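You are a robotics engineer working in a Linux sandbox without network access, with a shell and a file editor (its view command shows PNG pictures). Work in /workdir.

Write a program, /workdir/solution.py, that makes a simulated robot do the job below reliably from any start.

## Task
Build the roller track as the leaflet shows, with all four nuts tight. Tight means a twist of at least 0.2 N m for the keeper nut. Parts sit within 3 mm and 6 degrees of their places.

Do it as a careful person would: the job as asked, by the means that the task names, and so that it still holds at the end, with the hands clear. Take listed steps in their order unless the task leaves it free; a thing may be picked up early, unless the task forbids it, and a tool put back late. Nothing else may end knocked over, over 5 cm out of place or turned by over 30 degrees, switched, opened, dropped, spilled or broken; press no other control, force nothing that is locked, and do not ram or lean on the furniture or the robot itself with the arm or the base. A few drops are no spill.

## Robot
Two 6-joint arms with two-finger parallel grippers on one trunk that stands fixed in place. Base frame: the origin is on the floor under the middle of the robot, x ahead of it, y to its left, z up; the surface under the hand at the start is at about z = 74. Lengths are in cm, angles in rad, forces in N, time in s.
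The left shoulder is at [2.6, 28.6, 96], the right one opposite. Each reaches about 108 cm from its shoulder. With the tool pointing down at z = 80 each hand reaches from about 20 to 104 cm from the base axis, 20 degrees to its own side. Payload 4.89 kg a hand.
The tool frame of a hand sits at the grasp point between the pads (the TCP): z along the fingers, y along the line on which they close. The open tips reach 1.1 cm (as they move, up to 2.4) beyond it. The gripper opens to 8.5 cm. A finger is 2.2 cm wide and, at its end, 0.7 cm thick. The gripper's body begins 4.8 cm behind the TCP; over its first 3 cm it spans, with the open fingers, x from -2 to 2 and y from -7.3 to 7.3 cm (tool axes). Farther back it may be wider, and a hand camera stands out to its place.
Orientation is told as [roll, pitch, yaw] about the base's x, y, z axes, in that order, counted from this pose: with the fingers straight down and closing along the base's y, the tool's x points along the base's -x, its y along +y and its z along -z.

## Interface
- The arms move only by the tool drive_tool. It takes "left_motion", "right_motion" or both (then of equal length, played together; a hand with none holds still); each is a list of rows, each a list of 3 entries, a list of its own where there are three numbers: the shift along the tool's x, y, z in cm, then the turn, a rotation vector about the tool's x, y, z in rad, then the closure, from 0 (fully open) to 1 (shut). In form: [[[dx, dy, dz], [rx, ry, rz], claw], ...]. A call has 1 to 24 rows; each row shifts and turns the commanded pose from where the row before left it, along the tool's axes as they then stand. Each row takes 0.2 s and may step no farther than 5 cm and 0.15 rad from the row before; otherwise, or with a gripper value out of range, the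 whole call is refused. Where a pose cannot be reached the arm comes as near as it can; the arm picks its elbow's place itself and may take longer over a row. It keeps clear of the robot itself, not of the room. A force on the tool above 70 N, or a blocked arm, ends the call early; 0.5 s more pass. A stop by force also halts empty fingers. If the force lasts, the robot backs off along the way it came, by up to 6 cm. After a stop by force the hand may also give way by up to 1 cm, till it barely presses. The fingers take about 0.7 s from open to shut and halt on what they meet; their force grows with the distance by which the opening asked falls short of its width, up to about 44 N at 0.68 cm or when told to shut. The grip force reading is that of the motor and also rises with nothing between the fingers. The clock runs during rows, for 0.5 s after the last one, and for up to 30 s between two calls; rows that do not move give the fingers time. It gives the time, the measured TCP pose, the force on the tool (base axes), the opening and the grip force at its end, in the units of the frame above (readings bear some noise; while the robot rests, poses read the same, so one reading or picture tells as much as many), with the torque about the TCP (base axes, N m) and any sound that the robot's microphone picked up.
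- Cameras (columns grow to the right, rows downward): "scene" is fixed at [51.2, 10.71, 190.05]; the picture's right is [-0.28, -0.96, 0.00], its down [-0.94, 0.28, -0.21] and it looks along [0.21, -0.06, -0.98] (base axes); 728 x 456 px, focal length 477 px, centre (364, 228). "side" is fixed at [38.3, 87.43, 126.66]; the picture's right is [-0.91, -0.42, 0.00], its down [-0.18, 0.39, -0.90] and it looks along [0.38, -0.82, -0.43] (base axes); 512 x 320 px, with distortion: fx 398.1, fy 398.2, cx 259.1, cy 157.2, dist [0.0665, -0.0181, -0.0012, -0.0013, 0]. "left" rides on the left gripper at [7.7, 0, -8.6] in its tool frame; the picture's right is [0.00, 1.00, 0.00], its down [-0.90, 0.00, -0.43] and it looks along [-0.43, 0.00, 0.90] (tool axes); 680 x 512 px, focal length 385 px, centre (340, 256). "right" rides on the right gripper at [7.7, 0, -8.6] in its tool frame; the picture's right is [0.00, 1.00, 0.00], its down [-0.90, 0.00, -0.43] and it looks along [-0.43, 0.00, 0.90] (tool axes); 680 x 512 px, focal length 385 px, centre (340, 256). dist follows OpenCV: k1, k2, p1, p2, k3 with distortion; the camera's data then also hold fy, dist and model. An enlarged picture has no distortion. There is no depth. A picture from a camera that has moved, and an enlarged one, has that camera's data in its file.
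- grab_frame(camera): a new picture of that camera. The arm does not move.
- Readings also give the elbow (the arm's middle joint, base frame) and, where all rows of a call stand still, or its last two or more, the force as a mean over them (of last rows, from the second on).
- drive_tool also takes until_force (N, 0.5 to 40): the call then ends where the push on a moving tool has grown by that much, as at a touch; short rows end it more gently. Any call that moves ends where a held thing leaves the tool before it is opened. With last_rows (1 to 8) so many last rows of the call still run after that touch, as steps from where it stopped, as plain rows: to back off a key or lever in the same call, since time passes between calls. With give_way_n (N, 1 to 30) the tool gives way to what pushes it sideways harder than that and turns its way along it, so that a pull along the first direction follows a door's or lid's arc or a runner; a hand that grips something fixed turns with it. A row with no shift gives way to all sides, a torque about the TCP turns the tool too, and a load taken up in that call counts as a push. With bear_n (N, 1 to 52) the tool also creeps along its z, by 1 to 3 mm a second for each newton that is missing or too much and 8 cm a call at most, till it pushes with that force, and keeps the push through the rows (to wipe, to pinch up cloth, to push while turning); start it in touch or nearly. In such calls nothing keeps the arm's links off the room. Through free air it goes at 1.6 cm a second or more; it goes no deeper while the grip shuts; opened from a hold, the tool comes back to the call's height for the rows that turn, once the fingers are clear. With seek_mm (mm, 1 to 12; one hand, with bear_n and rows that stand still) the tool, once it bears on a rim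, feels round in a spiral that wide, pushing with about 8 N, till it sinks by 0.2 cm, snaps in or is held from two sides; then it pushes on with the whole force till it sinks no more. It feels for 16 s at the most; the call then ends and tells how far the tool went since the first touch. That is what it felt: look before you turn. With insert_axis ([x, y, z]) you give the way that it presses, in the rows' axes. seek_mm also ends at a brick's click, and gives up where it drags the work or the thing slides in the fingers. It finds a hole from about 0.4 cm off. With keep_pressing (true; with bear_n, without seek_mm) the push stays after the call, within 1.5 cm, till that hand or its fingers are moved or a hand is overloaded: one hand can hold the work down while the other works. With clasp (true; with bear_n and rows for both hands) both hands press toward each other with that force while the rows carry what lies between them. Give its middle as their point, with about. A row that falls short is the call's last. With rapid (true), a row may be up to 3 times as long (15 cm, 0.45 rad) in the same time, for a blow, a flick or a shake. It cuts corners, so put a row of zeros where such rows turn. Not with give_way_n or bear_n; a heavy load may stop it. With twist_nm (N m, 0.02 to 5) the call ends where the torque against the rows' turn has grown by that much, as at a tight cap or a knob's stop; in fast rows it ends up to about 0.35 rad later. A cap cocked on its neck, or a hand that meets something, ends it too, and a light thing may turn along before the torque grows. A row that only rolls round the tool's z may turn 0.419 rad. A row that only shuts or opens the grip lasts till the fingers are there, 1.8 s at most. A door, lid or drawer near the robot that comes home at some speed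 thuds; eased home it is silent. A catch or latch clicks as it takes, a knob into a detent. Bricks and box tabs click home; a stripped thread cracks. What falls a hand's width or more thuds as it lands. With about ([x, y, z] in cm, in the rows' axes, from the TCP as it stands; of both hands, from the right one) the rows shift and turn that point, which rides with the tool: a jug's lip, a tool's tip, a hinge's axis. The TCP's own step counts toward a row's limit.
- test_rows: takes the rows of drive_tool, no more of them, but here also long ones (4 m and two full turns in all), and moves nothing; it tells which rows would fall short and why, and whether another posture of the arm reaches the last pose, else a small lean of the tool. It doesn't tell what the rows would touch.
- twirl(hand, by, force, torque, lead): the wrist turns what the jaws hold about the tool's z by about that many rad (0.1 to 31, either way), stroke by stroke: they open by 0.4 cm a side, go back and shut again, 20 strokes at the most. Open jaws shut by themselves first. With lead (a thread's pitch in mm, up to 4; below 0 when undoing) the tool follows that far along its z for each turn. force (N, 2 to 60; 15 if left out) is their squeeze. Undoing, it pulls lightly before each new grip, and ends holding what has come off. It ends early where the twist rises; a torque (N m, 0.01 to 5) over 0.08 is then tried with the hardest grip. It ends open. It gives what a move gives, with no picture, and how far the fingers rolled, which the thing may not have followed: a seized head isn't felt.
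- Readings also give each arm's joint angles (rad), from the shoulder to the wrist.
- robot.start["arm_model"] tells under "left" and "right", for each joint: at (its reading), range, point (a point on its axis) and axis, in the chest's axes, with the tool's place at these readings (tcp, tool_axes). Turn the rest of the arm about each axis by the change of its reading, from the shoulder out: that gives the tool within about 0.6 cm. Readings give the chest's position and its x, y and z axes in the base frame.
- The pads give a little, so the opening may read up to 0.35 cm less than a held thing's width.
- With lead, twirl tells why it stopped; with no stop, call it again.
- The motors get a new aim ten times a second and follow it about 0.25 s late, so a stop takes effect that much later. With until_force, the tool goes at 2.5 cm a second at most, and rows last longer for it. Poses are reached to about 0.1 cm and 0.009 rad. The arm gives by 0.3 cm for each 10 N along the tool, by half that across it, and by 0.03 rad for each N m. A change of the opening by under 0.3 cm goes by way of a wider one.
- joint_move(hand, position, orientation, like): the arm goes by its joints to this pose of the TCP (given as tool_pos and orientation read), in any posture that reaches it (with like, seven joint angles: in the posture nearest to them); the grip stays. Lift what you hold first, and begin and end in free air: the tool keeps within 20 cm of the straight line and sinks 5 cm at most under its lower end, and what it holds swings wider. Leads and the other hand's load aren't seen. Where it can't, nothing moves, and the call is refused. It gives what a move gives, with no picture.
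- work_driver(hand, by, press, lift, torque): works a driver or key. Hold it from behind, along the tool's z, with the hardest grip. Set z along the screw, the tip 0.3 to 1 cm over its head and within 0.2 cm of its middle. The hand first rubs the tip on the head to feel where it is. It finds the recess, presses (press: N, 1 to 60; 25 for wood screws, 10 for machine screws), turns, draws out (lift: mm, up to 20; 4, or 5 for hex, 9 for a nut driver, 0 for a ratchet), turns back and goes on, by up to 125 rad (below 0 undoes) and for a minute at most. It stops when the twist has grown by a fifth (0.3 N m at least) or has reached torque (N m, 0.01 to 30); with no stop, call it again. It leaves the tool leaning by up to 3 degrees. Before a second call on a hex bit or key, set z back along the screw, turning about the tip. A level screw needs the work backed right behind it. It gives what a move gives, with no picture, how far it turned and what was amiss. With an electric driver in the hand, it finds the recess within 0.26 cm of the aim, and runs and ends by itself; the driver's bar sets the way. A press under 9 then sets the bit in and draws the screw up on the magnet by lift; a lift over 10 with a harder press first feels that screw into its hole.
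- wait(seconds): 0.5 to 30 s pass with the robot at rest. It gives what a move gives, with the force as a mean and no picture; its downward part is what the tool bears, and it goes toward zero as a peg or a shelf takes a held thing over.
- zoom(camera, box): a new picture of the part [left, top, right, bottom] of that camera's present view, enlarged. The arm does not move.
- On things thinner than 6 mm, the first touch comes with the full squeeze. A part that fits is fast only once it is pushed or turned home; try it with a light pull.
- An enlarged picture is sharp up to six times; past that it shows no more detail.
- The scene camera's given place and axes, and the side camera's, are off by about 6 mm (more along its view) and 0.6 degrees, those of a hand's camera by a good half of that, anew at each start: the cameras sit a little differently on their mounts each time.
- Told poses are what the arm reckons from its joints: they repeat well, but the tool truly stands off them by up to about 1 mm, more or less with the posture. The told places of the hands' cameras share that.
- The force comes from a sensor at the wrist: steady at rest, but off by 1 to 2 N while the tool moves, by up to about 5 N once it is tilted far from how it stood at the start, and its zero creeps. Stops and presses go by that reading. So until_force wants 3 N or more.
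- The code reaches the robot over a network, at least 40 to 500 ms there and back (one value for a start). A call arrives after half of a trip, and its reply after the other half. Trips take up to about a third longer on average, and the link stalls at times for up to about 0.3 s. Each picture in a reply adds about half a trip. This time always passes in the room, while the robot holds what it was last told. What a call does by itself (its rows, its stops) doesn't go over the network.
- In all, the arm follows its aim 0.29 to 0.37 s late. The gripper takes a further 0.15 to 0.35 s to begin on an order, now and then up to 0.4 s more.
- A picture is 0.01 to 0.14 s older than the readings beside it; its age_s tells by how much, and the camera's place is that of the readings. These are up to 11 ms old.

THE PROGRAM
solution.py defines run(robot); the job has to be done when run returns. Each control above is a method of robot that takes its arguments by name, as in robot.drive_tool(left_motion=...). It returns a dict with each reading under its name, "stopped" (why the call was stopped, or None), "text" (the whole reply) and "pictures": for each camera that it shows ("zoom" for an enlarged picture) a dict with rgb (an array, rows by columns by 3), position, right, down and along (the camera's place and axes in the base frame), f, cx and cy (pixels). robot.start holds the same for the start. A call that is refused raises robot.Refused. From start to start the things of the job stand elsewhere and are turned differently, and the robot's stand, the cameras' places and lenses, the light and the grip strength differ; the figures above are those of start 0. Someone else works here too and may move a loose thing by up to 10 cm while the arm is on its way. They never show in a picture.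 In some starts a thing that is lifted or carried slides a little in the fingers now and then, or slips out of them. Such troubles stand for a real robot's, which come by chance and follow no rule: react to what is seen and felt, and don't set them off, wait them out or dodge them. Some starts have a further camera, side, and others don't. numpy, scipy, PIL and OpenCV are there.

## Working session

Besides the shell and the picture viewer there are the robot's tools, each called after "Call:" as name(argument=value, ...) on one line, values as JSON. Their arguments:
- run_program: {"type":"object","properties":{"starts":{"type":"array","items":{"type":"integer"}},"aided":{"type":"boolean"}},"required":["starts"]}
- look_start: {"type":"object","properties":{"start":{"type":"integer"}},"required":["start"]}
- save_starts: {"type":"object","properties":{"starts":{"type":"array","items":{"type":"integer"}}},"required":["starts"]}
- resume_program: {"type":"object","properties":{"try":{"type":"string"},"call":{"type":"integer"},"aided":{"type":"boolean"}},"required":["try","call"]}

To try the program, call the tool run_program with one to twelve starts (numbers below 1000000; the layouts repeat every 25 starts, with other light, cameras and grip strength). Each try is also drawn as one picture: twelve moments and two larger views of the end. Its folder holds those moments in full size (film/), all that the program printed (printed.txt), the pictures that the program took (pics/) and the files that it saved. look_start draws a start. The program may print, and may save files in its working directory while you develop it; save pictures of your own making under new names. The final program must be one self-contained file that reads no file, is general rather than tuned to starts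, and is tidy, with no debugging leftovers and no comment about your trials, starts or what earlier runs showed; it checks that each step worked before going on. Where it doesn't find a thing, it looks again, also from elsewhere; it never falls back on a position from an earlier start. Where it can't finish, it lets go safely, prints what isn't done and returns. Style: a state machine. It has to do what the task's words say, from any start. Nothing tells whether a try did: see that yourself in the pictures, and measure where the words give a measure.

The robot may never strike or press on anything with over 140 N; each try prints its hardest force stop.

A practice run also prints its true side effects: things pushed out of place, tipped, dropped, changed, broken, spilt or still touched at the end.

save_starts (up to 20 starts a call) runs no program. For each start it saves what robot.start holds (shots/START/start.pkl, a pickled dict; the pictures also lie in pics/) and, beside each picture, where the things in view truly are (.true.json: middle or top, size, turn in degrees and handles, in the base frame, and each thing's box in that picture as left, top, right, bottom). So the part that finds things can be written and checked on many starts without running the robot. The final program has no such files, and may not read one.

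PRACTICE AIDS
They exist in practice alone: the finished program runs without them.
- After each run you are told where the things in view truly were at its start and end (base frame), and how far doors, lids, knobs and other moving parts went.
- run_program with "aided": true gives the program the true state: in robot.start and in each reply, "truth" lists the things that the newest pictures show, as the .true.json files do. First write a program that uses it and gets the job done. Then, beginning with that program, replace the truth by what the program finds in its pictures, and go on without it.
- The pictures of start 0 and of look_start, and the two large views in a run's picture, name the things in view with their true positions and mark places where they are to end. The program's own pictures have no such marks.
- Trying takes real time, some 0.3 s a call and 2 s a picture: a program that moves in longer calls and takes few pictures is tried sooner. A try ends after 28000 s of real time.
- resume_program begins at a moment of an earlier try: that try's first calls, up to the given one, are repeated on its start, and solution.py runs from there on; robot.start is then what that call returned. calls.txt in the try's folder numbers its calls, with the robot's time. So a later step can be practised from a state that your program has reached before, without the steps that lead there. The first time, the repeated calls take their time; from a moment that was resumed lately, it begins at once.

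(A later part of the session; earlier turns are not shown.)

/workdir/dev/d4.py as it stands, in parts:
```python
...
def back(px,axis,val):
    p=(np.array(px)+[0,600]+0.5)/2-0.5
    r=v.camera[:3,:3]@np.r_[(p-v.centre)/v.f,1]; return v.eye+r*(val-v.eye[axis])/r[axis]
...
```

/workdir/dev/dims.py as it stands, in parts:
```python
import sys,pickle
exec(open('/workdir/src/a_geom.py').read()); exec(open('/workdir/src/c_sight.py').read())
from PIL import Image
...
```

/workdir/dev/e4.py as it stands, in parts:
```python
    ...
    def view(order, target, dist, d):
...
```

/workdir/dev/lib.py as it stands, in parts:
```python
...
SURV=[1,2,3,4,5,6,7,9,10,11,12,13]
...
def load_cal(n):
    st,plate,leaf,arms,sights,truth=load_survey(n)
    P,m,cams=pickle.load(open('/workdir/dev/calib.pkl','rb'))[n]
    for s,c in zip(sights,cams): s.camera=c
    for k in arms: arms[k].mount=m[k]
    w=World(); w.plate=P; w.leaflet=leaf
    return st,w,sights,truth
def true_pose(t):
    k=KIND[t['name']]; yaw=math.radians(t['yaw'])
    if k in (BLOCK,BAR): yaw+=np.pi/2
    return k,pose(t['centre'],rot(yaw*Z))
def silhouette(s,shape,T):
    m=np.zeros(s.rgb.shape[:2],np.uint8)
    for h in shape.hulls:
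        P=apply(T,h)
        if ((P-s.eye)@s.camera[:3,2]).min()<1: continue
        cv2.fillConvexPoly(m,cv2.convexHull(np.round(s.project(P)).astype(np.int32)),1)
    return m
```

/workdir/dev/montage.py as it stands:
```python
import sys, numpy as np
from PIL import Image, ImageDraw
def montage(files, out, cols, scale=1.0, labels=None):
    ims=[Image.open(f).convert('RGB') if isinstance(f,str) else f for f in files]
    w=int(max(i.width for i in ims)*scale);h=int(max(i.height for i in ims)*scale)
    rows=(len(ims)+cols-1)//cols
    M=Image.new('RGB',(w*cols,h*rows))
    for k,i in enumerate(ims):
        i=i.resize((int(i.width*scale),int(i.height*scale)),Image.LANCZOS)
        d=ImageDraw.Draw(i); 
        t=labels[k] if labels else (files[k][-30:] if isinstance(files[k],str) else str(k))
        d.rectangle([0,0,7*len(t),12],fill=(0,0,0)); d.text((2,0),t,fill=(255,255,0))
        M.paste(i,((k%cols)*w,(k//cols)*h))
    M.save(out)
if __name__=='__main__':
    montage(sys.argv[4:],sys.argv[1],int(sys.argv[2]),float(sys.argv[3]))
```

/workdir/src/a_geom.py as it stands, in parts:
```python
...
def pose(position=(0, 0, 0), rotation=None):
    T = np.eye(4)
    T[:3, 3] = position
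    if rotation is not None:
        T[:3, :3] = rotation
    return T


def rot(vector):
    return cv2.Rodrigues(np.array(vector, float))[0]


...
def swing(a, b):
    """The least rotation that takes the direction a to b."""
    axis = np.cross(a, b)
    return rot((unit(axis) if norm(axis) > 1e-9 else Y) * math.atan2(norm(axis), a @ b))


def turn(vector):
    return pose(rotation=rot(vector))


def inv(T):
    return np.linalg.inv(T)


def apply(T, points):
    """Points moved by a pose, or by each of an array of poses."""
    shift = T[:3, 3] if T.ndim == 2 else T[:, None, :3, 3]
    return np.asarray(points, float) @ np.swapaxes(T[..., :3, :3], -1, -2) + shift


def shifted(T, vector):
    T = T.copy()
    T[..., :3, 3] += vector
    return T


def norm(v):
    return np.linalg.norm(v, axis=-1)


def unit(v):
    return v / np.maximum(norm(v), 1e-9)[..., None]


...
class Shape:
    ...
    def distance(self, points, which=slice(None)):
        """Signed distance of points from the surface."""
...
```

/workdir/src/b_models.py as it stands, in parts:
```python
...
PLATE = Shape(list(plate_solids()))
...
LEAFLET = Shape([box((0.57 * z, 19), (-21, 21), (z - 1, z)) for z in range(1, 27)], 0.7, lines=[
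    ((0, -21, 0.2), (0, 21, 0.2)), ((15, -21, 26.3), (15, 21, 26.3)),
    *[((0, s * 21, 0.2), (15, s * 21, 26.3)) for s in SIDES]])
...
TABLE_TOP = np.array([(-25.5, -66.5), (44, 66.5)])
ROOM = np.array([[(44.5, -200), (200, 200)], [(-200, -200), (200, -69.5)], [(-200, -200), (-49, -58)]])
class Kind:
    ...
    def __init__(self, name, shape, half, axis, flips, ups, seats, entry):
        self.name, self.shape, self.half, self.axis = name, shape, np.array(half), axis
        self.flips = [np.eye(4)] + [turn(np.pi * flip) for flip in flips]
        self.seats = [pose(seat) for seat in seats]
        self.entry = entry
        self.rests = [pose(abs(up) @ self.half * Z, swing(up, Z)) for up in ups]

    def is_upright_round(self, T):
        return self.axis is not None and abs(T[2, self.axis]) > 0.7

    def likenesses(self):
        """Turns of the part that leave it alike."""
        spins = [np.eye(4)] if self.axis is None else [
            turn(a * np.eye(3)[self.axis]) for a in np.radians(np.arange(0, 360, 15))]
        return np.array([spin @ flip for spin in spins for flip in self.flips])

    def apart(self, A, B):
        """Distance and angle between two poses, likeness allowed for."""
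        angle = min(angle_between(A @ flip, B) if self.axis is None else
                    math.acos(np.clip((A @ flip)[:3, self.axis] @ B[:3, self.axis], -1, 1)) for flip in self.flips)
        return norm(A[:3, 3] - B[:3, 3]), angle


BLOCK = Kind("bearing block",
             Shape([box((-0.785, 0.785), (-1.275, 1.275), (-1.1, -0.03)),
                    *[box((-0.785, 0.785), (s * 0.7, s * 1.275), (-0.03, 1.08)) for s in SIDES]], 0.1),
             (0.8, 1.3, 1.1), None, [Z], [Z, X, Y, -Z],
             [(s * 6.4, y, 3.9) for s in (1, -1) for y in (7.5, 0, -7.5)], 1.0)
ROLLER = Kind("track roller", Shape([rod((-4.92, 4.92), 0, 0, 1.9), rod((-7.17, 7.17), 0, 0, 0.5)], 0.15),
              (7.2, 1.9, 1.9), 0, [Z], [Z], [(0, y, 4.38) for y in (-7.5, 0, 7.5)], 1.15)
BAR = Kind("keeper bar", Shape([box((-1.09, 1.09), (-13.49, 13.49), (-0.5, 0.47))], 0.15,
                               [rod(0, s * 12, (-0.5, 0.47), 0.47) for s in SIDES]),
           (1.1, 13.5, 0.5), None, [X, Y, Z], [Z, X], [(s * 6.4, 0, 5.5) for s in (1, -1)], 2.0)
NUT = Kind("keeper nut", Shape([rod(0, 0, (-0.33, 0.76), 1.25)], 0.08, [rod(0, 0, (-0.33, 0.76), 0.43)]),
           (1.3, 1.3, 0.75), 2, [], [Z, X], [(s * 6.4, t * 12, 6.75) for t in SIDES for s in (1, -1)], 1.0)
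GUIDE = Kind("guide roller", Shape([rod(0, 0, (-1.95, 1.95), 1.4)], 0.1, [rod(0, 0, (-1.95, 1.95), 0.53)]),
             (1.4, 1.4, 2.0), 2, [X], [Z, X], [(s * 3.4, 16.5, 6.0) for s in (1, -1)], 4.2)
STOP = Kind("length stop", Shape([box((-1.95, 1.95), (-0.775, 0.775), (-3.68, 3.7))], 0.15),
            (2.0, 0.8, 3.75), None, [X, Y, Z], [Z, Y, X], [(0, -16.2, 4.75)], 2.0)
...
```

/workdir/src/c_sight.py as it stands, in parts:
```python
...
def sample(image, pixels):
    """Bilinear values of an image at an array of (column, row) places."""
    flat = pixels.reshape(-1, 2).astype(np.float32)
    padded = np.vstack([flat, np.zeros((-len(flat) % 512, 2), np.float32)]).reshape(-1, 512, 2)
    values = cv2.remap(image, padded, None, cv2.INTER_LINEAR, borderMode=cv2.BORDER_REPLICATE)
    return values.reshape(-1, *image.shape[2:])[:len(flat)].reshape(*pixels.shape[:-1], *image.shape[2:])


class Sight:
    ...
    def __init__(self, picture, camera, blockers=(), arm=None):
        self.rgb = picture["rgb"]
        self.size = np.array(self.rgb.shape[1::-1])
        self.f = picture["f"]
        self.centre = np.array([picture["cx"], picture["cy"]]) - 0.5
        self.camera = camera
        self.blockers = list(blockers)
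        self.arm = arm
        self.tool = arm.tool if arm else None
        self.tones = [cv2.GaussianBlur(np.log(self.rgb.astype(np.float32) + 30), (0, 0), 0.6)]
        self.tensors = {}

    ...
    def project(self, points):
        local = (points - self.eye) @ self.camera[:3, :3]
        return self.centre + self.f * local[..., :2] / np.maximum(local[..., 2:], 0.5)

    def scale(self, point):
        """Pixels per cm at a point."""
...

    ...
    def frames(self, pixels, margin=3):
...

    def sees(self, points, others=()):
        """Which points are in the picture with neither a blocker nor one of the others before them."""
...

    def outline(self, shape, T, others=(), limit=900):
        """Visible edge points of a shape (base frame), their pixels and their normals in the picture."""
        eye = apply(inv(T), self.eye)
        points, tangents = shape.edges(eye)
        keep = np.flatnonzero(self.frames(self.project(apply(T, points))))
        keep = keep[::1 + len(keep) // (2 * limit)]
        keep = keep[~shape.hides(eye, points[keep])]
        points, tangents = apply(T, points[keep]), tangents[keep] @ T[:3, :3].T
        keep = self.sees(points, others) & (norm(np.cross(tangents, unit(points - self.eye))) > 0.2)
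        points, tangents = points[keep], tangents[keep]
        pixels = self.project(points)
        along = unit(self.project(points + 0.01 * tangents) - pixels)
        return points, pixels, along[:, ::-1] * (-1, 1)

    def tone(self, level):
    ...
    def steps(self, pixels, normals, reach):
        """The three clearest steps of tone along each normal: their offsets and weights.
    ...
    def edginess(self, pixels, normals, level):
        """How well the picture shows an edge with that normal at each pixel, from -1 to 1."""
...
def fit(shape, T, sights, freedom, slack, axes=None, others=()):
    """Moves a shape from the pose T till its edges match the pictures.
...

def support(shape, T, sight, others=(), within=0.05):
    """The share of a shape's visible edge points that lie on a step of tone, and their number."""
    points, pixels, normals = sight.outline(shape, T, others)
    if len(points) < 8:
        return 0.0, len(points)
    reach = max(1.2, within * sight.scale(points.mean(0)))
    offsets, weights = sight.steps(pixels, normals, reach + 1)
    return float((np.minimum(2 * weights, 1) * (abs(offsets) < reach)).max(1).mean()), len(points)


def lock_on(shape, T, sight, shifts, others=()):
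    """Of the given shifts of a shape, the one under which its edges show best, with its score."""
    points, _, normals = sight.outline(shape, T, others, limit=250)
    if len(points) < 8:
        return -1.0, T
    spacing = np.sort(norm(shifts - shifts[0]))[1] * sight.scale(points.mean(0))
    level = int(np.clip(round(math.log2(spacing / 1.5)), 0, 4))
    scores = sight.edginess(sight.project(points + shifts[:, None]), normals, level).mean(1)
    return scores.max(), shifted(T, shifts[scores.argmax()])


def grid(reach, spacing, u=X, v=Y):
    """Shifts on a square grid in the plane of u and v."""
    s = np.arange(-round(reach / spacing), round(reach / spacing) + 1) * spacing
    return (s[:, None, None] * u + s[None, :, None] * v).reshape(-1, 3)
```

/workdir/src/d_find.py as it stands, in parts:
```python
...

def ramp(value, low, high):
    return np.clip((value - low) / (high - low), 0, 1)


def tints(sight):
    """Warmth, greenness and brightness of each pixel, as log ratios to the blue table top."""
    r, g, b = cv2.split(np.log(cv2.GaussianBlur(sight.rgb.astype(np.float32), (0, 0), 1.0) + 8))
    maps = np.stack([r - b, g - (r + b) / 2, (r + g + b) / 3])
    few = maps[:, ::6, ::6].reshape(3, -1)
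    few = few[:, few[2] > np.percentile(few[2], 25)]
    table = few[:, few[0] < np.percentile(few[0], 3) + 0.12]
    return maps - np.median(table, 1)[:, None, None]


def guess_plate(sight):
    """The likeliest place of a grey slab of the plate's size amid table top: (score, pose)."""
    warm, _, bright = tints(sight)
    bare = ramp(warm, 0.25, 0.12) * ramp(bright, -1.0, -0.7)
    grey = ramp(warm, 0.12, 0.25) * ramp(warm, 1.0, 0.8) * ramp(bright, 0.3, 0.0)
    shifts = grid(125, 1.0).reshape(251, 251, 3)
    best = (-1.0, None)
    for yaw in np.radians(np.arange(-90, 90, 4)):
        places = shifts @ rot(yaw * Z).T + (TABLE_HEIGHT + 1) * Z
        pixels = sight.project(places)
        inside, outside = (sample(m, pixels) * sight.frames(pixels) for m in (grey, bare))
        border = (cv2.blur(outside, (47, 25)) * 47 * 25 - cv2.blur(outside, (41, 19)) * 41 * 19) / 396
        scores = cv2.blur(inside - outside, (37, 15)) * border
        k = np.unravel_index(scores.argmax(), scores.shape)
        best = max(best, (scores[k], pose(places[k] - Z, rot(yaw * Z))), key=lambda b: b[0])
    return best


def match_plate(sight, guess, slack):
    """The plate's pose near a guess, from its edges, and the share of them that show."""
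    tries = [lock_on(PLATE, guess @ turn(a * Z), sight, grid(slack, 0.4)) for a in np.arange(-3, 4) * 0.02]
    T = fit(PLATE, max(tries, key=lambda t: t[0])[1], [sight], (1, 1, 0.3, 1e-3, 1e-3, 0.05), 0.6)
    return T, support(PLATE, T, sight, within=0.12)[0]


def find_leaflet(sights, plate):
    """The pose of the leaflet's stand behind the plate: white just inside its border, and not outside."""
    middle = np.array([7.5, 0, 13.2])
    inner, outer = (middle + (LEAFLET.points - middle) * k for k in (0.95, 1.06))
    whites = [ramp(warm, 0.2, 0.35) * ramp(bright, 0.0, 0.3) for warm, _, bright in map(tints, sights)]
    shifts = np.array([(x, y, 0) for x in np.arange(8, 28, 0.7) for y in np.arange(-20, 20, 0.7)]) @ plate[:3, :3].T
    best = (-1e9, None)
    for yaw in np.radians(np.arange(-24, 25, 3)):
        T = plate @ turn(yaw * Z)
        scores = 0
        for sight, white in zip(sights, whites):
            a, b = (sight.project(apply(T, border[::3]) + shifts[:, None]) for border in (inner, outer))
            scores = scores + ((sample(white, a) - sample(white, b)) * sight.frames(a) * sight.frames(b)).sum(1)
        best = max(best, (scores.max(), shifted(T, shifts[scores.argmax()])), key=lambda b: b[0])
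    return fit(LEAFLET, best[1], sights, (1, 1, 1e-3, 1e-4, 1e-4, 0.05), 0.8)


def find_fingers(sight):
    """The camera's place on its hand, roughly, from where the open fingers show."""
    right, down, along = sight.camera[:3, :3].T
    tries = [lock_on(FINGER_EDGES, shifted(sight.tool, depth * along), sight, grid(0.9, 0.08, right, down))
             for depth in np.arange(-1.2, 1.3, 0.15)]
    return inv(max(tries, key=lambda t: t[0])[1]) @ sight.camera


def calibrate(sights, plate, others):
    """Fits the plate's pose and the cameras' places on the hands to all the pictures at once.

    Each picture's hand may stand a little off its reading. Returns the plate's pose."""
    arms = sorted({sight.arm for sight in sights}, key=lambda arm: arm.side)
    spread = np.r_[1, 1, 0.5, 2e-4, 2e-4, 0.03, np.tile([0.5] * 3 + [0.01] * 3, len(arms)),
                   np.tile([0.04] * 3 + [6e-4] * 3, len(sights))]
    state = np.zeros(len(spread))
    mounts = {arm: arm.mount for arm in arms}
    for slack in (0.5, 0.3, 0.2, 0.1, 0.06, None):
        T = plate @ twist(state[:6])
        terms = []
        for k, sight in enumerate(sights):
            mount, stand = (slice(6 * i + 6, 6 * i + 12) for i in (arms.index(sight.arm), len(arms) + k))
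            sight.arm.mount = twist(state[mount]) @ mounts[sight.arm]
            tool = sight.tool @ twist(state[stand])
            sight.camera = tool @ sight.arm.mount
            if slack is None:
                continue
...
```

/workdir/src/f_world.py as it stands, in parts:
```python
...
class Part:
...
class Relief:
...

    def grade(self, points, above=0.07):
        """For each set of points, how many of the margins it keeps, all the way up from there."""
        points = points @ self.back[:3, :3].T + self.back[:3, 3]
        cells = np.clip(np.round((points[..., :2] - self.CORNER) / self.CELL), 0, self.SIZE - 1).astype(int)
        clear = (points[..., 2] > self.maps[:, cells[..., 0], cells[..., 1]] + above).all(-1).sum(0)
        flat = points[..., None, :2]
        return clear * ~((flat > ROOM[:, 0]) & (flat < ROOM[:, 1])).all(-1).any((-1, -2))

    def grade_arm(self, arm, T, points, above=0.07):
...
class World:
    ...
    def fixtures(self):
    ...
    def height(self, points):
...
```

```bash
cd /workdir; sed -i 's/    if k in (BLOCK,BAR): yaw+=np.pi\/2/    yaw+=np.pi\/2/' dev/lib.py; python dev/s3.py | grep -A1 -E "^(length|track|keeper nut|table|plate)"; cat > dev/s4.py <<'EOF'
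exec(open('/workdir/dev/lib.py').read())
ims=[]
for n in SURV:
    st,w,sights,truth=load_cal(n)
    g=np.stack(np.meshgrid(np.arange(-26,26,0.125),np.arange(-60,60,0.125),indexing='ij'),-1)[::-1,::-1]
    P=apply(w.plate,np.concatenate([g,np.full(g.shape[:2]+(1,),1.2)],-1).reshape(-1,3)).reshape(*g.shape[:2],3)
    acc=np.zeros(P.shape);ws=np.zeros(P.shape[:2])
    for s in sights:
        px=s.project(P); hand=cv2.dilate(silhouette(s,*s.blockers[0]),np.ones((15,15))).astype(np.float32)
        wt=s.frames(px)*(1-sample(hand,px))*(unit(s.eye-P)[...,2])**30
        acc+=wt[...,None]*sample(s.rgb,px); ws+=wt
    ims.append(Image.fromarray(np.clip(1.3*acc/np.maximum(ws,1e-30)[...,None],0,255).astype(np.uint8)))
montage(ims[:8],'/workdir/dev/m1.png',2,1.0,[str(n) for n in SURV])
EOF
python dev/s4.py
```

```text
length stop    [0.65 0.92 1.45 1.9  2.17 2.57 2.9 ] [-0.25 -0.24 -0.18 -0.06  0.04  0.19  0.32] [-1.25 -1.06 -0.83 -0.68 -0.45 -0.16  0.01]
   medians     [0.71 1.16 1.92 2.25 2.41] [-0.25 -0.22 -0.05  0.06  0.14] [-1.38 -1.11 -0.74 -0.23 -0.01]
keeper nut     [-0.05  0.02  0.22  0.3   0.32  0.35  0.48] [-0.11 -0.08 -0.06 -0.05 -0.04 -0.01  0.01] [-2.21 -1.69 -1.09 -0.76 -0.54 -0.22 -0.12]
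   medians     [0.01 0.11 0.3  0.39 1.01] [-0.21 -0.08 -0.05 -0.04  0.  ] [-1.56 -1.37 -0.79 -0.27 -0.12]
--
table          [-0.04 -0.03 -0.01  0.    0.01  0.04  0.33] [-0.04 -0.01 -0.   -0.    0.    0.01  0.01] [-0.51 -0.27 -0.09  0.    0.07  0.18  0.33]
   medians     [-0.   -0.    0.    0.    0.17] [-0.05 -0.    0.    0.    0.  ] [-0.04 -0.02  0.    0.02  0.29]
plate          [0.14 0.21 0.28 0.29 0.3  0.35 0.42] [-0.06 -0.03 -0.02 -0.02 -0.01 -0.    0.01] [-1.38 -0.99 -0.52 -0.34 -0.23 -0.06  0.18]
   medians     [0.16 0.27 0.29 0.31 0.45] [-0.06 -0.02 -0.02 -0.02 -0.01] [-1.02 -0.45 -0.33 -0.1   0.01]
--
track roller   [0.02 0.12 0.29 0.38 0.4  0.42 0.5 ] [-0.04 -0.03 -0.02 -0.01 -0.    0.01  0.02] [-0.9  -0.63 -0.24 -0.02  0.24  0.6   0.78]
   medians     [-0.01  0.14  0.37  0.46  0.53] [-0.06 -0.05 -0.01 -0.    0.01] [-1.01 -0.6  -0.08  0.2   0.24]
```

View /workdir/dev/m1.png

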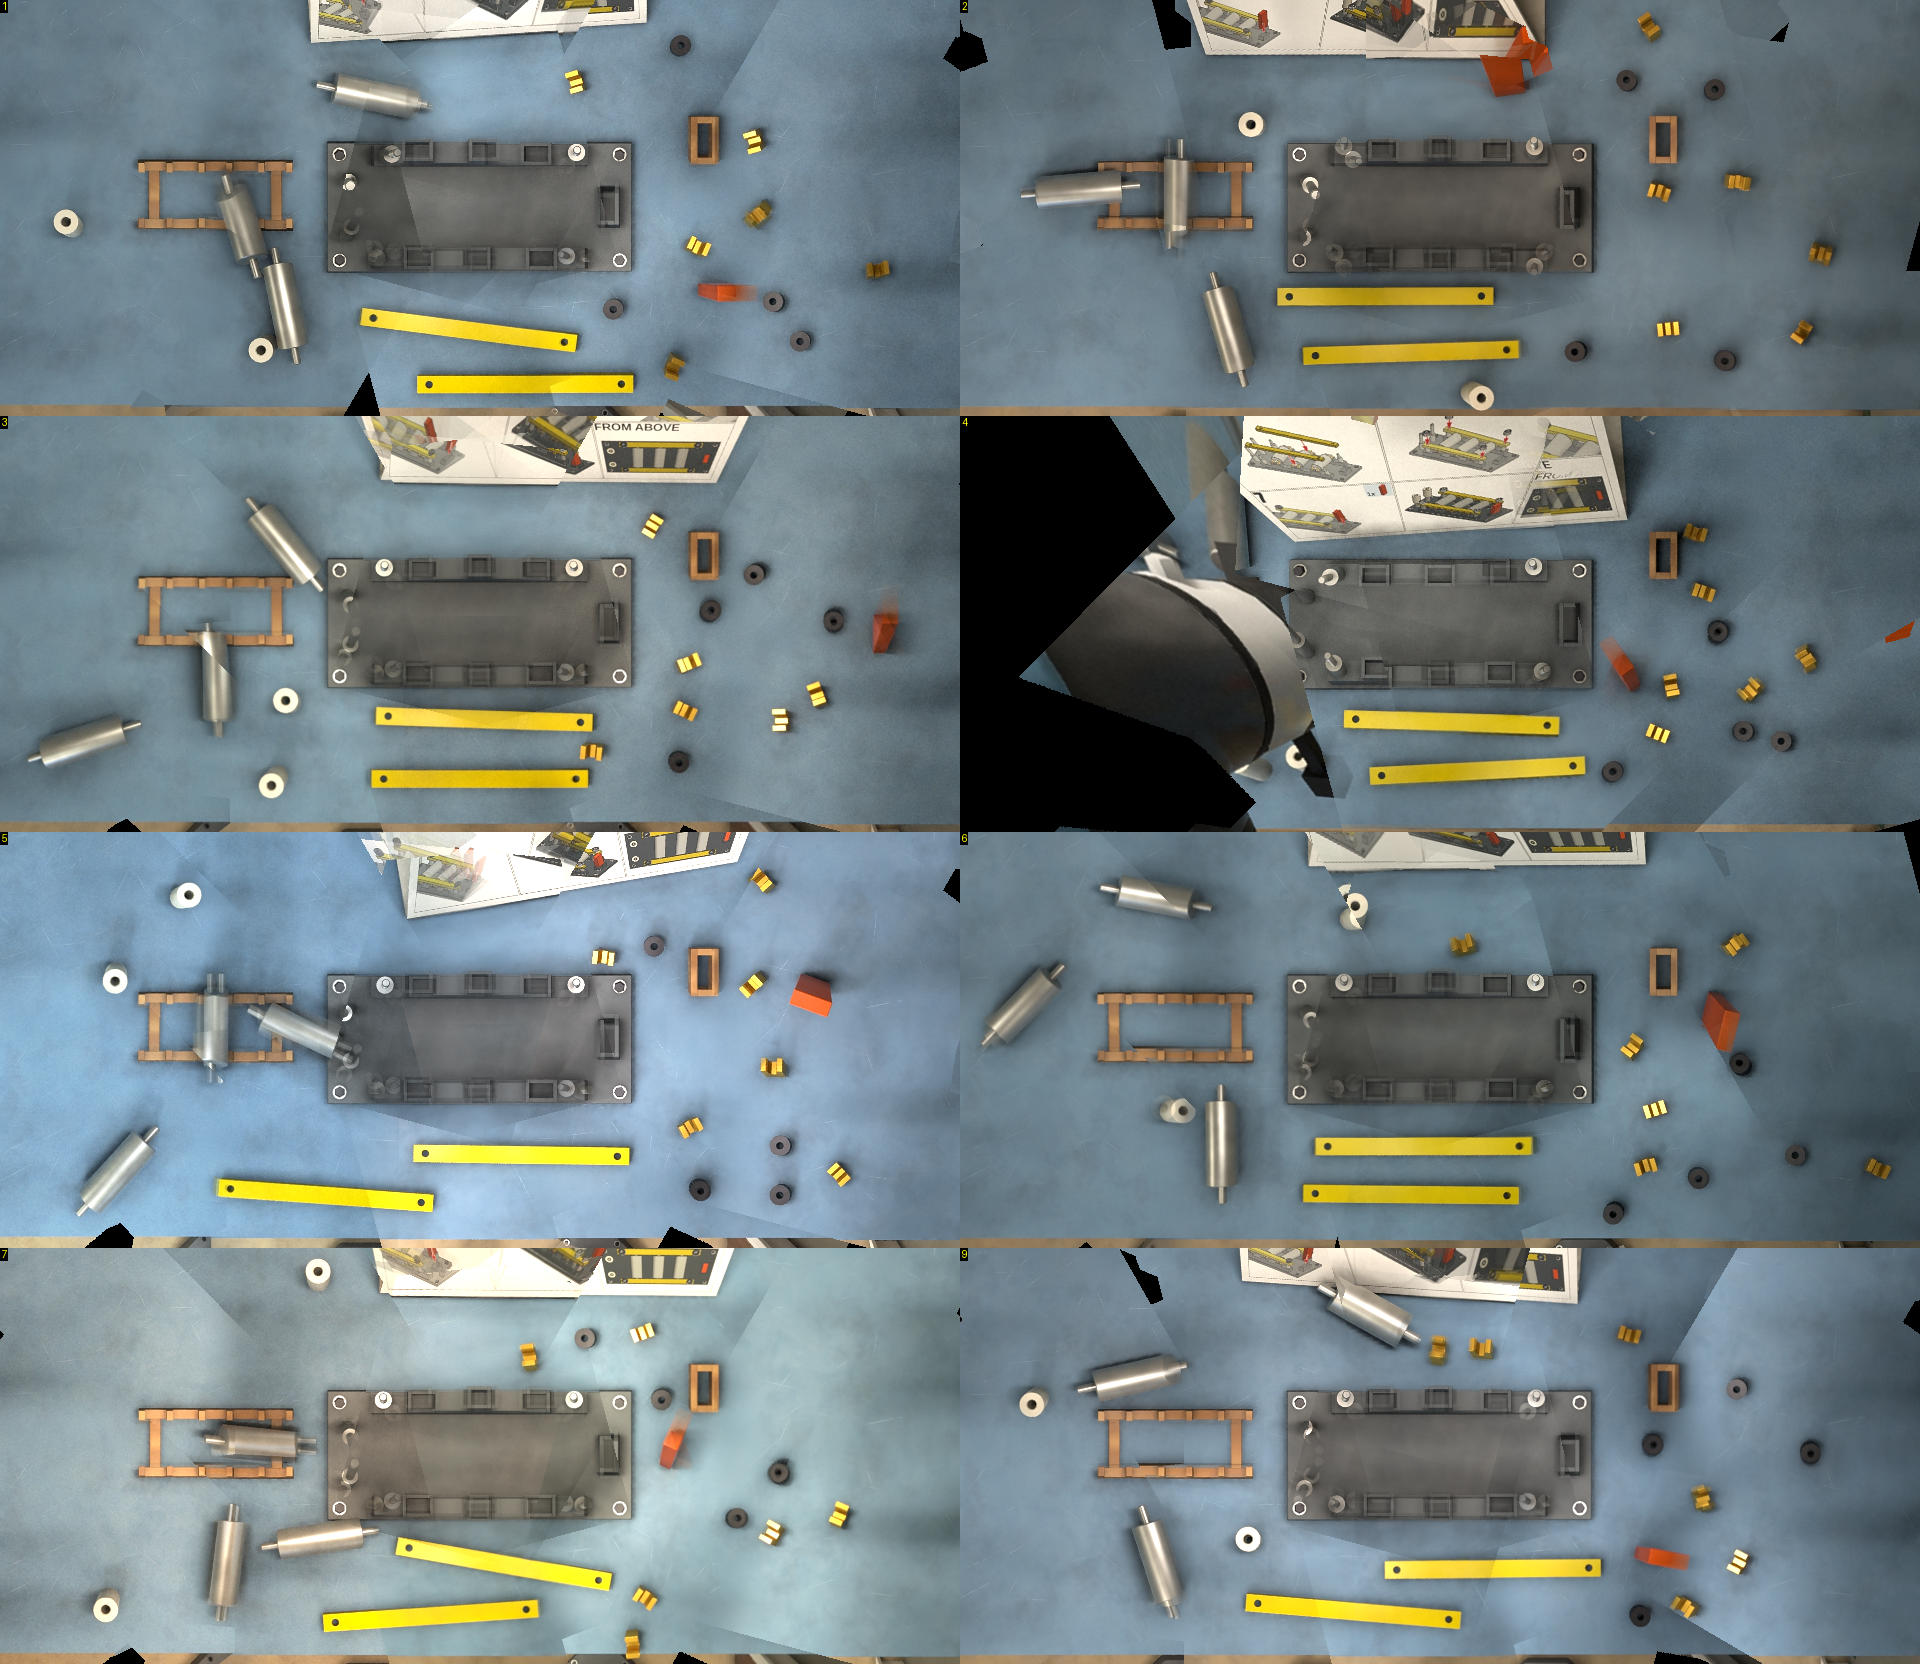

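```bash
cd /workdir; cat > dev/s5.py <<'EOF'
exec(open('/workdir/dev/lib.py').read())
for n in SURV[:6]:
    st,w,sights,truth=load_cal(n)
    for side in ('left','right'):
        out=[]
        for s in sights:
            if s.arm.side!=side: continue
            r, g, b = cv2.split(np.log(cv2.GaussianBlur(s.rgb.astype(np.float32), (0, 0), 1.0) + 8))
            maps = np.stack([r - b, g - (r + b) / 2, (r + g + b) / 3])
            out.append((maps-tints(s))[:,0,0])
        out=np.array(out); print(n,side,out[:,0].round(2),out[:,2].round(2))
EOF
python dev/s5.py
```

```text
1 left [-0.27 -0.27 -0.26 -0.26 -0.26 -0.26 -0.27] [4.55 4.62 4.64 4.62 4.65 4.65 4.64]
1 right [-0.26 -0.26 -0.27 -0.26 -0.27 -0.26 -0.27 -0.26 -0.28] [4.67 4.66 4.66 4.73 4.75 4.73 4.84 4.78 4.71]
2 left [-0.22 -0.22 -0.2  -0.22 -0.21 -0.22 -0.22] [4.53 4.59 4.48 4.55 4.58 4.57 4.64]
2 right [-0.17 -0.16 -0.17 -0.16 -0.17 -0.16 -0.17 -0.16 -0.18] [4.49 4.45 4.51 4.56 4.51 4.55 4.55 4.51 4.55]
3 left [-0.24 -0.23 -0.23 -0.24 -0.24 -0.24 -0.25] [4.59 4.76 4.61 4.79 4.72 4.7  4.67]
3 right [-0.19 -0.19 -0.19 -0.19 -0.2  -0.19 -0.2  -0.19 -0.21] [4.66 4.65 4.65 4.69 4.66 4.75 4.66 4.69 4.78]
4 left [-0.23 -0.23 -0.24] [4.44 4.47 4.47]
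4 right [-0.24 -0.25 -0.25 -0.25 -0.25 -0.24 -0.25 -0.25 -0.25 -0.4  -0.41 -0.42 -0.41] [4.51 4.46 4.43 4.49 4.66 4.5  4.54 4.59 4.56 4.42 4.38 4.28 4.41]
5 left [-0.4  -0.39 -0.39 -0.39 -0.39 -0.38 -0.39] [4.72 4.77 4.75 4.89 4.85 4.87 4.94]
5 right [-0.28 -0.28 -0.28 -0.29 -0.29 -0.28 -0.29 -0.29 -0.3 ] [4.88 4.81 4.89 4.92 4.87 4.95 4.96 5.03 4.92]
6 left [-0.26 -0.26 -0.25 -0.25 -0.25 -0.24 -0.25] [4.57 4.51 4.59 4.62 4.59 4.65 4.65]
6 right [-0.28 -0.27 -0.27 -0.27 -0.28 -0.28 -0.29 -0.27 -0.29] [4.33 4.45 4.46 4.64 4.47 4.58 4.52 4.59 4.6 ]
```

```bash
cd /workdir; python - <<'EOF'
import re
s=open('src/d_find.py').read()
old=s[s.index('def tints(sight):'):s.index('def guess_plate')]
new='''def raw_tints(sight):
    r, g, b = cv2.split(np.log(cv2.GaussianBlur(sight.rgb.astype(np.float32), (0, 0), 1.0) + 8))
    return np.stack([r - b, g - (r + b) / 2, (r + g + b) / 3])


def table_tint(sight):
    """The tint of the table top, which is the bluest thing in view."""
    few = raw_tints(sight)[:, ::6, ::6].reshape(3, -1)
    few = few[:, few[2] > np.percentile(few[2], 25)]
    return np.median(few[:, few[0] < np.percentile(few[0], 3) + 0.12], 1)


def tints(sight):
    """Warmth, greenness and brightness of each pixel, as log ratios to the table top."""
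    return raw_tints(sight) - (sight.arm.tint if sight.arm else table_tint(sight))[:, None, None]


'''
s=s.replace(old,new)
s=s.replace('''    mounts = {arm: arm.mount for arm in arms}
''','''    mounts = {arm: arm.mount for arm in arms}
    plate = pose(plate[:3, 3], swing(plate[:3, 2], Z) @ plate[:3, :3])
''')
open('src/d_find.py','w').write(s)

s=open('src/c_sight.py').read()
s=s.replace('''    def outline(self, shape, T, others=(), limit=900):''','''    def cover(self, bodies, grow=0):
        """A mask of the pixels that show one of the bodies, or lie that close to one."""
        mask = np.zeros(self.rgb.shape[:2], np.uint8)
        for shape, T in bodies:
            for hull in shape.hulls:
                points = apply(T, hull)
                if ((points - self.eye) @ self.camera[:3, 2]).min() > 0.5:
                    cv2.fillConvexPoly(mask, cv2.convexHull(np.round(self.project(points)).astype(np.int32)), 1)
        return cv2.dilate(mask, np.ones((2 * grow + 1,) * 2)).astype(np.float32)

    def outline(self, shape, T, others=(), limit=900):''')
old=s[s.index('def lock_on'):s.index('def grid')]
new='''def lock_on(shape, T, sights, shifts, others=()):
    """Of the given shifts of a shape, the one under which its edges show best, with its score."""
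    scores, count = np.zeros(len(shifts)), 1
    for sight in sights:
        points, _, normals = sight.outline(shape, T, others, limit=150)
        if len(points) > 8:
            spacing = np.sort(norm(shifts - shifts[0]))[1] * sight.scale(points.mean(0))
            level = int(np.clip(round(math.log2(spacing / 1.5)), 0, 4))
            scores += sight.edginess(sight.project(points + shifts[:, None]), normals, level).sum(1)
            count += len(points)
    return scores.max() / count, shifted(T, shifts[scores.argmax()])


'''
s=s.replace(old,new)
old=s[s.index('def support'):s.index('def lock_on')]
new='''def support(shape, T, sights, others=(), within=0.05):
    """The share of a shape's visible edge points that lie on a step of tone."""
    met = [np.zeros(3)]
    for sight in sights:
        points, pixels, normals = sight.outline(shape, T, others)
        if len(points) > 8:
            reach = max(1.2, within * sight.scale(points.mean(0)))
            offsets, weights = sight.steps(pixels, normals, reach + 1)
            met.append((np.minimum(2 * weights, 1) * (abs(offsets) < reach)).max(1))
    return float(np.concatenate(met).mean())


'''
s=s.replace(old,new)
open('src/c_sight.py','w').write(s)
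s=open('src/d_find.py').read()
s=s.replace("turn(a * Z), sight, grid","turn(a * Z), [sight], grid").replace("support(PLATE, T, sight, within=0.12)[0]","support(PLATE, T, [sight], within=0.12)").replace("depth * along), sight, grid","depth * along), [sight], grid")
s=s.replace("max(tries, key=lambda t: t[0])[1]","best(tries)[1]")
s=s.replace('''    best = (-1.0, None)
    for yaw in np.radians(np.arange(-90, 90, 4)):''','''    tries = []
    for yaw in np.radians(np.arange(-90, 90, 4)):''').replace('''        best = max(best, (scores[k], pose(places[k] - Z, rot(yaw * Z))), key=lambda b: b[0])
    return best
''','''        tries.append((scores[k], pose(places[k] - Z, rot(yaw * Z))))
    return best(tries)
''').replace("    best = (-1e9, None)\n","    tries = []\n").replace("        best = max(best, (scores.max(), shifted(T, shifts[scores.argmax()])), key=lambda b: b[0])\n    return fit(LEAFLET, best[1],","        tries.append((scores.max(), shifted(T, shifts[scores.argmax()])))\n    return fit(LEAFLET, best(tries)[1],")
s=s.replace('''def ramp(value''','''def best(tries):
    """Of tuples that begin with a score, the one with the highest."""
    return max(tries, key=lambda entry: entry[0])


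def ramp(value''')
open('src/d_find.py','w').write(s)

s=open('src/b_models.py').read()
s=s.replace('''        self.rests = [pose(abs(up) @ self.half * Z, swing(up, Z)) for up in ups]
''','''        self.rests = [pose(abs(up) @ self.half * Z, swing(up, Z)) for up in ups]
        corners = itertools.product(*[np.linspace(-h, h, 1 + math.ceil(h / 0.16)) for h in self.half])
        lattice = np.array(list(corners))
        depth = shape.distance(lattice)
        self.skin = lattice[(depth < 0.08) & (depth > -0.25)]
''')
s=s.replace('''    def likenesses(self):''','''    def yaws(self, rest):
        """Turns about the vertical that make the part look different."""
        if self.is_upright_round(rest):
            return np.zeros(1)
        span = np.pi if self.apart(rest, turn(np.pi * Z) @ rest)[1] < 0.01 else 2 * np.pi
        step = np.clip(0.5 / (abs(rest[:2, :3]) @ self.half).max(), 0.05, 0.27)
        return np.linspace(0, span, round(span / step), endpoint=False)

    def likenesses(self):''')
open('src/b_models.py','w').write(s)

s=open('src/f_world.py').read()
s=s.replace('''    def grade(self, points, above=0.07):
        """For each set of points, how many of the margins it keeps, all the way up from there."""
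        points = points @ self.back[:3, :3].T + self.back[:3, 3]
        cells = np.clip(np.round((points[..., :2] - self.CORNER) / self.CELL), 0, self.SIZE - 1).astype(int)
        clear = (points[..., 2] > self.maps[:, cells[..., 0], cells[..., 1]] + above).all(-1).sum(0)
        flat = points[..., None, :2]
        return clear * ~((flat > ROOM[:, 0]) & (flat < ROOM[:, 1])).all(-1).any((-1, -2))
''','''    def headroom(self, points, margins=slice(None)):
        """How far points are above the relief."""
        points = points @ self.back[:3, :3].T + self.back[:3, 3]
        cells = np.clip(np.round((points[..., :2] - self.CORNER) / self.CELL), 0, self.SIZE - 1).astype(int)
        return points[..., 2] - self.maps[margins, cells[..., 0], cells[..., 1]]

    def grade(self, points, above=0.07):
        """For each set of points, how many of the margins it keeps, all the way up from there."""
        flat = (points @ self.back[:2, :3].T + self.back[:2, 3])[..., None, :]
        walled = ((flat > ROOM[:, 0]) & (flat < ROOM[:, 1])).all(-1).any((-1, -2))
        return (self.headroom(points) > above).all(-1).sum(0) * ~walled

    def lay(self, kind, T):
        """Where a part comes to lie if it is lowered from a pose; a long one may end up leaning."""
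        points = apply(T, kind.skin)
        room = self.headroom(points, 0)
        length = unit(T[:3, kind.half.argmax()] * (1, 1, 0))
        slopes = np.linspace(-0.4, 0.4, 41) if kind.half.max() > 5 else np.zeros(1)
        falls = (room + slopes[:, None] * ((points - T[:3, 3]) @ length)).min(1)
        k = (falls - 0.5 * abs(slopes)).argmax()
        return pose(T[:3, 3] - falls[k] * Z, rot(np.cross(length, Z) * math.atan(slopes[k])) @ T[:3, :3])
''')
open('src/f_world.py','w').write(s)
EOF
cat > src/g_spot.py <<'EOF'


# ----------------------------------------------------------------------------------------------
# Finding the loose parts: colour proposes, edges decide.
# ----------------------------------------------------------------------------------------------

SEARCH_CELL = 0.25


def colours(world, sight):
    """For each kind, how well each pixel suits it."""
    if sight.colours is None:
        warm, green, bright = tints(sight)
        hue = green / np.maximum(warm, 0.3)
        grey = ramp(warm, 0.08, 0.2) * ramp(warm, 0.7, 0.55)
        plate = sight.cover([(PLATE, world.plate)], 2)
        contrast = bright - (np.median(bright[plate > 0]) if plate.any() else 0)
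        off_plate = 1 - np.maximum(plate, 0.5 * sight.cover([(LEAFLET, world.leaflet)]))
        maps = {BLOCK: ramp(warm, 0.55, 0.9) * ramp(hue, 0.06, 0.13) * ramp(hue, 0.37, 0.29),
                BAR: ramp(warm, 0.7, 1.2) * ramp(hue, 0.2, 0.28),
                STOP: ramp(warm, 1.0, 1.3) * ramp(hue, 0.15, 0.09),
                ROLLER: grey * (off_plate + plate * ramp(contrast, 0.0, 0.25)),
                GUIDE: grey * (off_plate * ramp(bright, -0.8, -0.2) + plate * ramp(contrast, 0.05, 0.4)),
                NUT: grey * (off_plate * ramp(bright, 0.2, -0.1) + plate * ramp(contrast, -0.05, -0.3))}
        sight.colours = {kind: (255 * suits).astype(np.uint8) for kind, suits in maps.items()}
    return sight.colours


def footprint(kind, T):
    """A filter that responds to the part's outline from above, filled, amid something else."""
    flat = kind.skin @ T[:2, :3].T / SEARCH_CELL
    half = math.ceil(abs(flat).max()) + 4
    inside = np.zeros((2 * half + 1,) * 2, np.uint8)
    for hull in kind.shape.hulls:
        corners = np.round(hull @ T[1::-1, :3].T / SEARCH_CELL + half).astype(np.int32)
        cv2.fillConvexPoly(inside, cv2.convexHull(corners), 1)
    near, far = (cv2.dilate(inside, np.ones((k, k))) for k in (3, 7))
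    return (inside / inside.sum() - 0.8 * (far - near) / (far - near).sum()).astype(np.float32)


def proposals(world, kind, sights, known, region):
    """Places in a region of the table where a kind's colour shows, best first, each with likely poses."""
    x, y = (np.arange(low, high, SEARCH_CELL) for low, high in region.T)
    cells = np.stack(np.meshgrid(x, y, [0], indexing="ij"), -1)[:, :, 0]
    ground = apply(world.plate, cells + 0.9 * Z * (abs(cells[..., :2]) < PLATE.high[:2]).all(-1, keepdims=True))
    unexplained = [1 - sight.cover(sight.blockers + [part.body for part in known], 2) for sight in sights]
    scores, lies = [], []
    for rank, rest in enumerate(kind.rests):
        points = ground + rest[:3, 3]
        votes, total = np.zeros(cells.shape[:2]), 1e-9
        for sight, free in zip(sights, unexplained):
            pixels = sight.project(points)
            weight = sight.frames(pixels) * sample(free, pixels) * unit(sight.eye - points)[..., 2] ** 6
            votes, total = votes + weight * sample(colours(world, sight)[kind], pixels) / 255, total + weight
        votes = ((votes / total) ** 1.5).astype(np.float32)
        for yaw in kind.yaws(rest):
            lies.append((rank, turn(yaw * Z) @ rest))
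            scores.append(cv2.filter2D(votes, -1, footprint(kind, lies[-1][1]), borderType=cv2.BORDER_CONSTANT))
    scores = np.array(scores)
    top = scores.max(0)
    peaks = np.argwhere((top == cv2.dilate(top, np.ones((9, 9)))) & (top > 0.12))
    for i, j in sorted(peaks, key=lambda peak: -top[tuple(peak)]):
        fair = [k for k in np.argsort(-scores[:, i, j]) if scores[k, i, j] > 0.55 * top[i, j]]
        yield [(lies[k][0], world.plate @ shifted(lies[k][1], cells[i, j])) for k in fair[:12 if kind.half.max() > 5 else 72]]


def clearest(sights, kind, T, others, count):
    """The pictures that show most of a part."""
    points = apply(T, kind.skin[::1 + len(kind.skin) // 30]) + 0.3 * Z
    shown = [(sight.sees(points, others).mean() ** 2 * sight.scale(T[:3, 3]) * unit(sight.eye - T[:3, 3])[2] ** 2, sight)
             for sight in sights]
    return [sight for merit, sight in sorted(shown, key=lambda entry: -entry[0])[:count] if merit > 1]


def refit(world, kind, T, sights, others, slack):
    """A part's pose from its edges; one that lies flat on the table is kept so."""
    for rest in kind.rests:
        for flip in kind.flips:
            up = (rest @ flip)[2, :3]
            if kind.axis is not None and abs(up[kind.axis]) < 0.5:
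                up = unit(T[2, :3] * (np.arange(3) != kind.axis))
            if T[2, :3] @ up > math.cos(0.015) and abs(world.height(T[:3, 3]) - rest[2, 3]) < 0.2:
                T = pose((*T[:2, 3], world.plate[2, 3] + rest[2, 3]), swing(T[:3, :3] @ up, Z) @ T[:3, :3])
                return fit(kind.shape, T, sights, (1, 1, 0.02, 1e-3, 1e-3, 0.2), slack, None, others)
    return fit(kind.shape, T, sights, (1, 1, 0.3, 0.05, 0.05, 0.2), slack, None, others)


def credibility(world, kind, T, sights, others):
    """How well a part at this pose explains the pictures, by edges and by colour, from 0 to 1."""
    suits = [np.zeros(1)]
    for sight in sights:
        points = apply(T, kind.skin[::1 + len(kind.skin) // 300] * 0.85)
        suits.append(sample(colours(world, sight)[kind], sight.project(points[sight.sees(points, others)])) / 255)
    return support(kind.shape, T, sights, others, 0.07) * (0.5 + 0.5 * ramp(np.concatenate(suits).mean(), 0.1, 0.55))


def overlaps(kind, T, bodies):
    points = apply(T, kind.skin[::1 + len(kind.skin) // 400])
    return any((shape.distance(apply(inv(B), points)) < -0.25).mean() > 0.04 for shape, B in bodies)


def examine(world, kind, guesses, sights, known, relief):
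    """The best pose of a part near some guesses, with its credibility."""
    others = world.fixtures() + [part.body for part in known]
    views = clearest(sights, kind, relief.lay(kind, guesses[0][1]), others, 3)
    shifts = grid(0.5 + 0.1 * kind.half.max(), 0.18) @ world.plate[:3, :3].T
    tries = [(*lock_on(kind.shape, relief.lay(kind, T), views[:2], shifts, others), rank, T) for rank, T in guesses]
    results = []
    for rank in {entry[2] for entry in tries}:
        _, locked, _, T = best([entry for entry in tries if entry[2] == rank])
        for start in (relief.lay(kind, pose(locked[:3, 3], T[:3, :3])), locked):
            T_fit = refit(world, kind, start, views, others, 0.3 + 0.03 * kind.half.max())
            merit = credibility(world, kind, T_fit, views, others) - 0.05 * (rank > 0)
            results.append((merit * (not overlaps(kind, T_fit, others)), T_fit))
    return best(results)


def spot(world, kind, sights, wanted, region=TABLE_TOP, without=()):
    """Up to so many parts of a kind that the pictures show, other than the known ones."""
    known = [part for part in world.parts if part not in without]
    relief = world.relief(without)
    found = []
    for guesses in itertools.islice(proposals(world, kind, sights, known, region), 2 * wanted + 6):
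        if sum(merit > SURE for merit, _ in found) < wanted:
            found.append(examine(world, kind, guesses, sights, known, relief))
            DEBUG.append((kind, *found[-1]))
    parts = []
    for merit, T in sorted(found, key=lambda entry: -entry[0]):
        if merit > LIKELY and len(parts) < wanted and not overlaps(kind, T, [part.body for part in parts]):
            parts.append(Part(kind, T))
    return parts


SURE, LIKELY = 0.9, 0.5
DEBUG = []
EOF
sed -i 's/        self.tensors = {}/        self.tensors = {}\n        self.colours = None/' src/c_sight.py
python - <<'EOF'
s=open('/workdir/dev/lib.py').read()
s=s.replace("    for k in arms: arms[k].mount=m[k]\n","    for k in arms:\n        arms[k].mount=m[k]; arms[k].tint=np.median([table_tint(s) for s in sights if s.arm is arms[k]],0)\n")
open('/workdir/dev/lib.py','w').write(s)
EOF
cat > dev/s6.py <<'EOF'
exec(open('/workdir/dev/lib.py').read())
for n in map(int,sys.argv[1:]):
    st,w,sights,truth=load_cal(n)
    for kind in (BAR,STOP,ROLLER,BLOCK,GUIDE,NUT):
        t0=time.time(); DEBUG.clear()
        ps=spot(w,kind,sights,len(kind.seats)); w.parts+=ps
        tr=[true_pose(t)[1] for t in truth if t['name']==kind.name]
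        def err(T):
            if not tr: return (99,0)
            e=min((kind.apart(T,U) for U in tr),key=lambda e:e[0]); return e
        print(n,kind.name[-7:],len(ps),'%.1fs'%(time.time()-t0),' '.join('%.2f'%m+('[%.2f,%.0f]'%(err(T)[0],np.degrees(err(T)[1])) if err(T)[0]<2 else '') for k,m,T in DEBUG))
EOF
python dev/s6.py 1 12
```

```text
1 per bar 2 3.9s 0.86[0.03,0] 0.91[0.07,0] 0.00 0.00 0.00 0.00 0.00 0.00 0.00 0.00
1 th stop 1 2.2s 0.93[0.02,1]
1  roller 3 4.3s 0.77[0.09,0] 0.73[0.11,0] 0.75[0.12,0] 0.35 0.42 0.25 0.45 0.24 0.46 0.38 0.27 0.30
1 g block 6 11.0s 0.80[0.02,1] 0.71[0.03,4] 0.78[0.06,1] 0.86[0.05,1] 0.80[0.05,1] 0.74[0.08,0] 0.00 0.00 0.00 0.28 0.30 0.00 0.00 0.00 0.00 0.00 0.10 0.25
1  roller 2 1.8s 0.94[0.03,0] 0.92[0.07,0]
1 per nut 4 5.3s 0.92 0.65[0.54,2] 0.65[0.66,1] 0.91 0.41 0.23 0.26 0.39 0.25 0.23 0.48 0.06 0.15 0.08
12 per bar 2 4.5s 0.89[0.03,0] 0.94[0.05,0] 0.06 0.10 -0.05 0.17
12 th stop 1 2.3s 0.94[0.10,1]
12  roller 2 4.7s 0.77[0.07,0] 0.85[0.02,7] 0.00 0.34[1.59,9] 0.28 0.26 0.13 0.23 0.39 0.36 0.32 0.30Traceback (most recent call last):
  File "/workdir/dev/s6.py", line 6, in <module>
    ps=spot(w,kind,sights,len(kind.seats)); w.parts+=ps
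  File "/workdir/src/g_spot.py", line 125, in spot
    found.append(examine(world, kind, guesses, sights, known, relief))
                 ~~~~~~~^^^^^^^^^^^^^^^^^^^^^^^^^^^^^^^^^^^^^^^^^^^^^
  File "/workdir/src/g_spot.py", line 113, in examine
    merit = credibility(world, kind, T_fit, views, others) - 0.05 * (rank > 0)
            ~~~~~~~~~~~^^^^^^^^^^^^^^^^^^^^^^^^^^^^^^^^^^^
  File "/workdir/src/g_spot.py", line 93, in credibility
    suits.append(sample(colours(world, sight)[kind], sight.project(points[sight.sees(points, others)])) / 255)
                 ~~~~~~^^^^^^^^^^^^^^^^^^^^^^^^^^^^^^^^^^^^^^^^^^^^^^^^^^^^^^^^^^^^^^^^^^^^^^^^^^^^^^^^
  File "/workdir/src/c_sight.py", line 11, in sample
    values = cv2.remap(image, padded, None, cv2.INTER_LINEAR, borderMode=cv2.BORDER_REPLICATE)
cv2.error: OpenCV(4.12.0) /io/opencv/modules/imgproc/src/imgwarp.cpp:1703: error: (-215:Assertion failed) !_map1.empty() in function 'remap'
```

```bash
cd /workdir; python - <<'EOF'
s=open('src/c_sight.py').read()
s=s.replace("np.zeros((-len(flat) % 512, 2), np.float32)","np.zeros((512 - len(flat) % 512, 2), np.float32)")
open('src/c_sight.py','w').write(s)
EOF
cat >> dev/lib.py <<'EOF'
def crop(s,items,centre,r=3.0,size=240,others=(),gain=1.6):
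    c=s.project(centre); h=r*s.scale(centre); k=size/(2*h)
    M=np.array([[k,0,size/2-k*c[0]],[0,k,size/2-k*c[1]]])
    im=np.clip(cv2.warpAffine(s.rgb,M,(size,size),flags=cv2.INTER_CUBIC)*float(gain),0,255).astype(np.uint8)
    for sh,T,col in items:
        P,uv,n=s.outline(sh,T,others,limit=5000)
        uv=np.round(uv*k+M[:,2]).astype(int); uv=uv[((uv>=0)&(uv<size)).all(1)]; im[uv[:,1],uv[:,0]]=col
    return Image.fromarray(im)
EOF
cat > dev/s7.py <<'EOF'
exec(open('/workdir/dev/lib.py').read())
ims=[]
st,w,sights,truth=load_cal(1)
ps=spot(w,NUT,sights,4)
for p in ps:
    print(p.pose.round(2)[2])
    for s in clearest(sights,NUT,p.pose,[],3): ims.append(crop(s,[(NUT.shape,p.pose,(255,0,0))],p.place))
st,w,sights,truth=load_cal(12)
for kind in (BAR,): w.parts+=spot(w,kind,sights,2)
DEBUG.clear()
ps=spot(w,ROLLER,sights,3)
for k,m,T in DEBUG[:4]:
    print(m,T[:3,3],T[:3,0])
    for s in clearest(sights,ROLLER,T,[],3): ims.append(crop(s,[(ROLLER.shape,T,(255,0,0))],T[:3,3],9,gain=1.1))
print([t for t in truth if 'track' in t['name']])
montage(ims,'/workdir/dev/m1.png',6,1.0)
EOF
python dev/s7.py
```

```text
[-0.   -0.    1.   74.67]
[ 0.01 -0.01  1.   74.68]
[-0.02 -0.01  1.   74.26]
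[-0.02 -0.03  1.   74.34]
0.7711872408544522 [73.745 33.759 75.869] [ 0.246  0.969 -0.   ]
0.8511156026497828 [72.613 15.488 76.386] [0.985 0.126 0.115]
0.0 [125.503  22.223  97.599] [ 0.225  0.901 -0.371]
0.3368727183856988 [84.693 16.601 78.236] [0.097 0.995 0.019]
[{'name': 'track roller', 'centre': [72.6, 15.5, 76.4], 'size': [3.8, 14.4, 3.8], 'yaw': -83.0, 'tilt': 6, 'foot_top_z': [73.7, 79.1]}, {'name': 'track roller', 'centre': [73.7, 33.8, 75.9], 'size': [3.8, 14.4, 3.8], 'yaw': 166.0, 'tilt': 0, 'foot_top_z': [74.0, 77.8]}, {'name': 'track roller', 'centre': [85.4, 16.1, 76.9], 'size': [3.8, 14.4, 3.8], 'yaw': -14.0, 'tilt': 0, 'foot_top_z': [75.0, 78.8]}]
```

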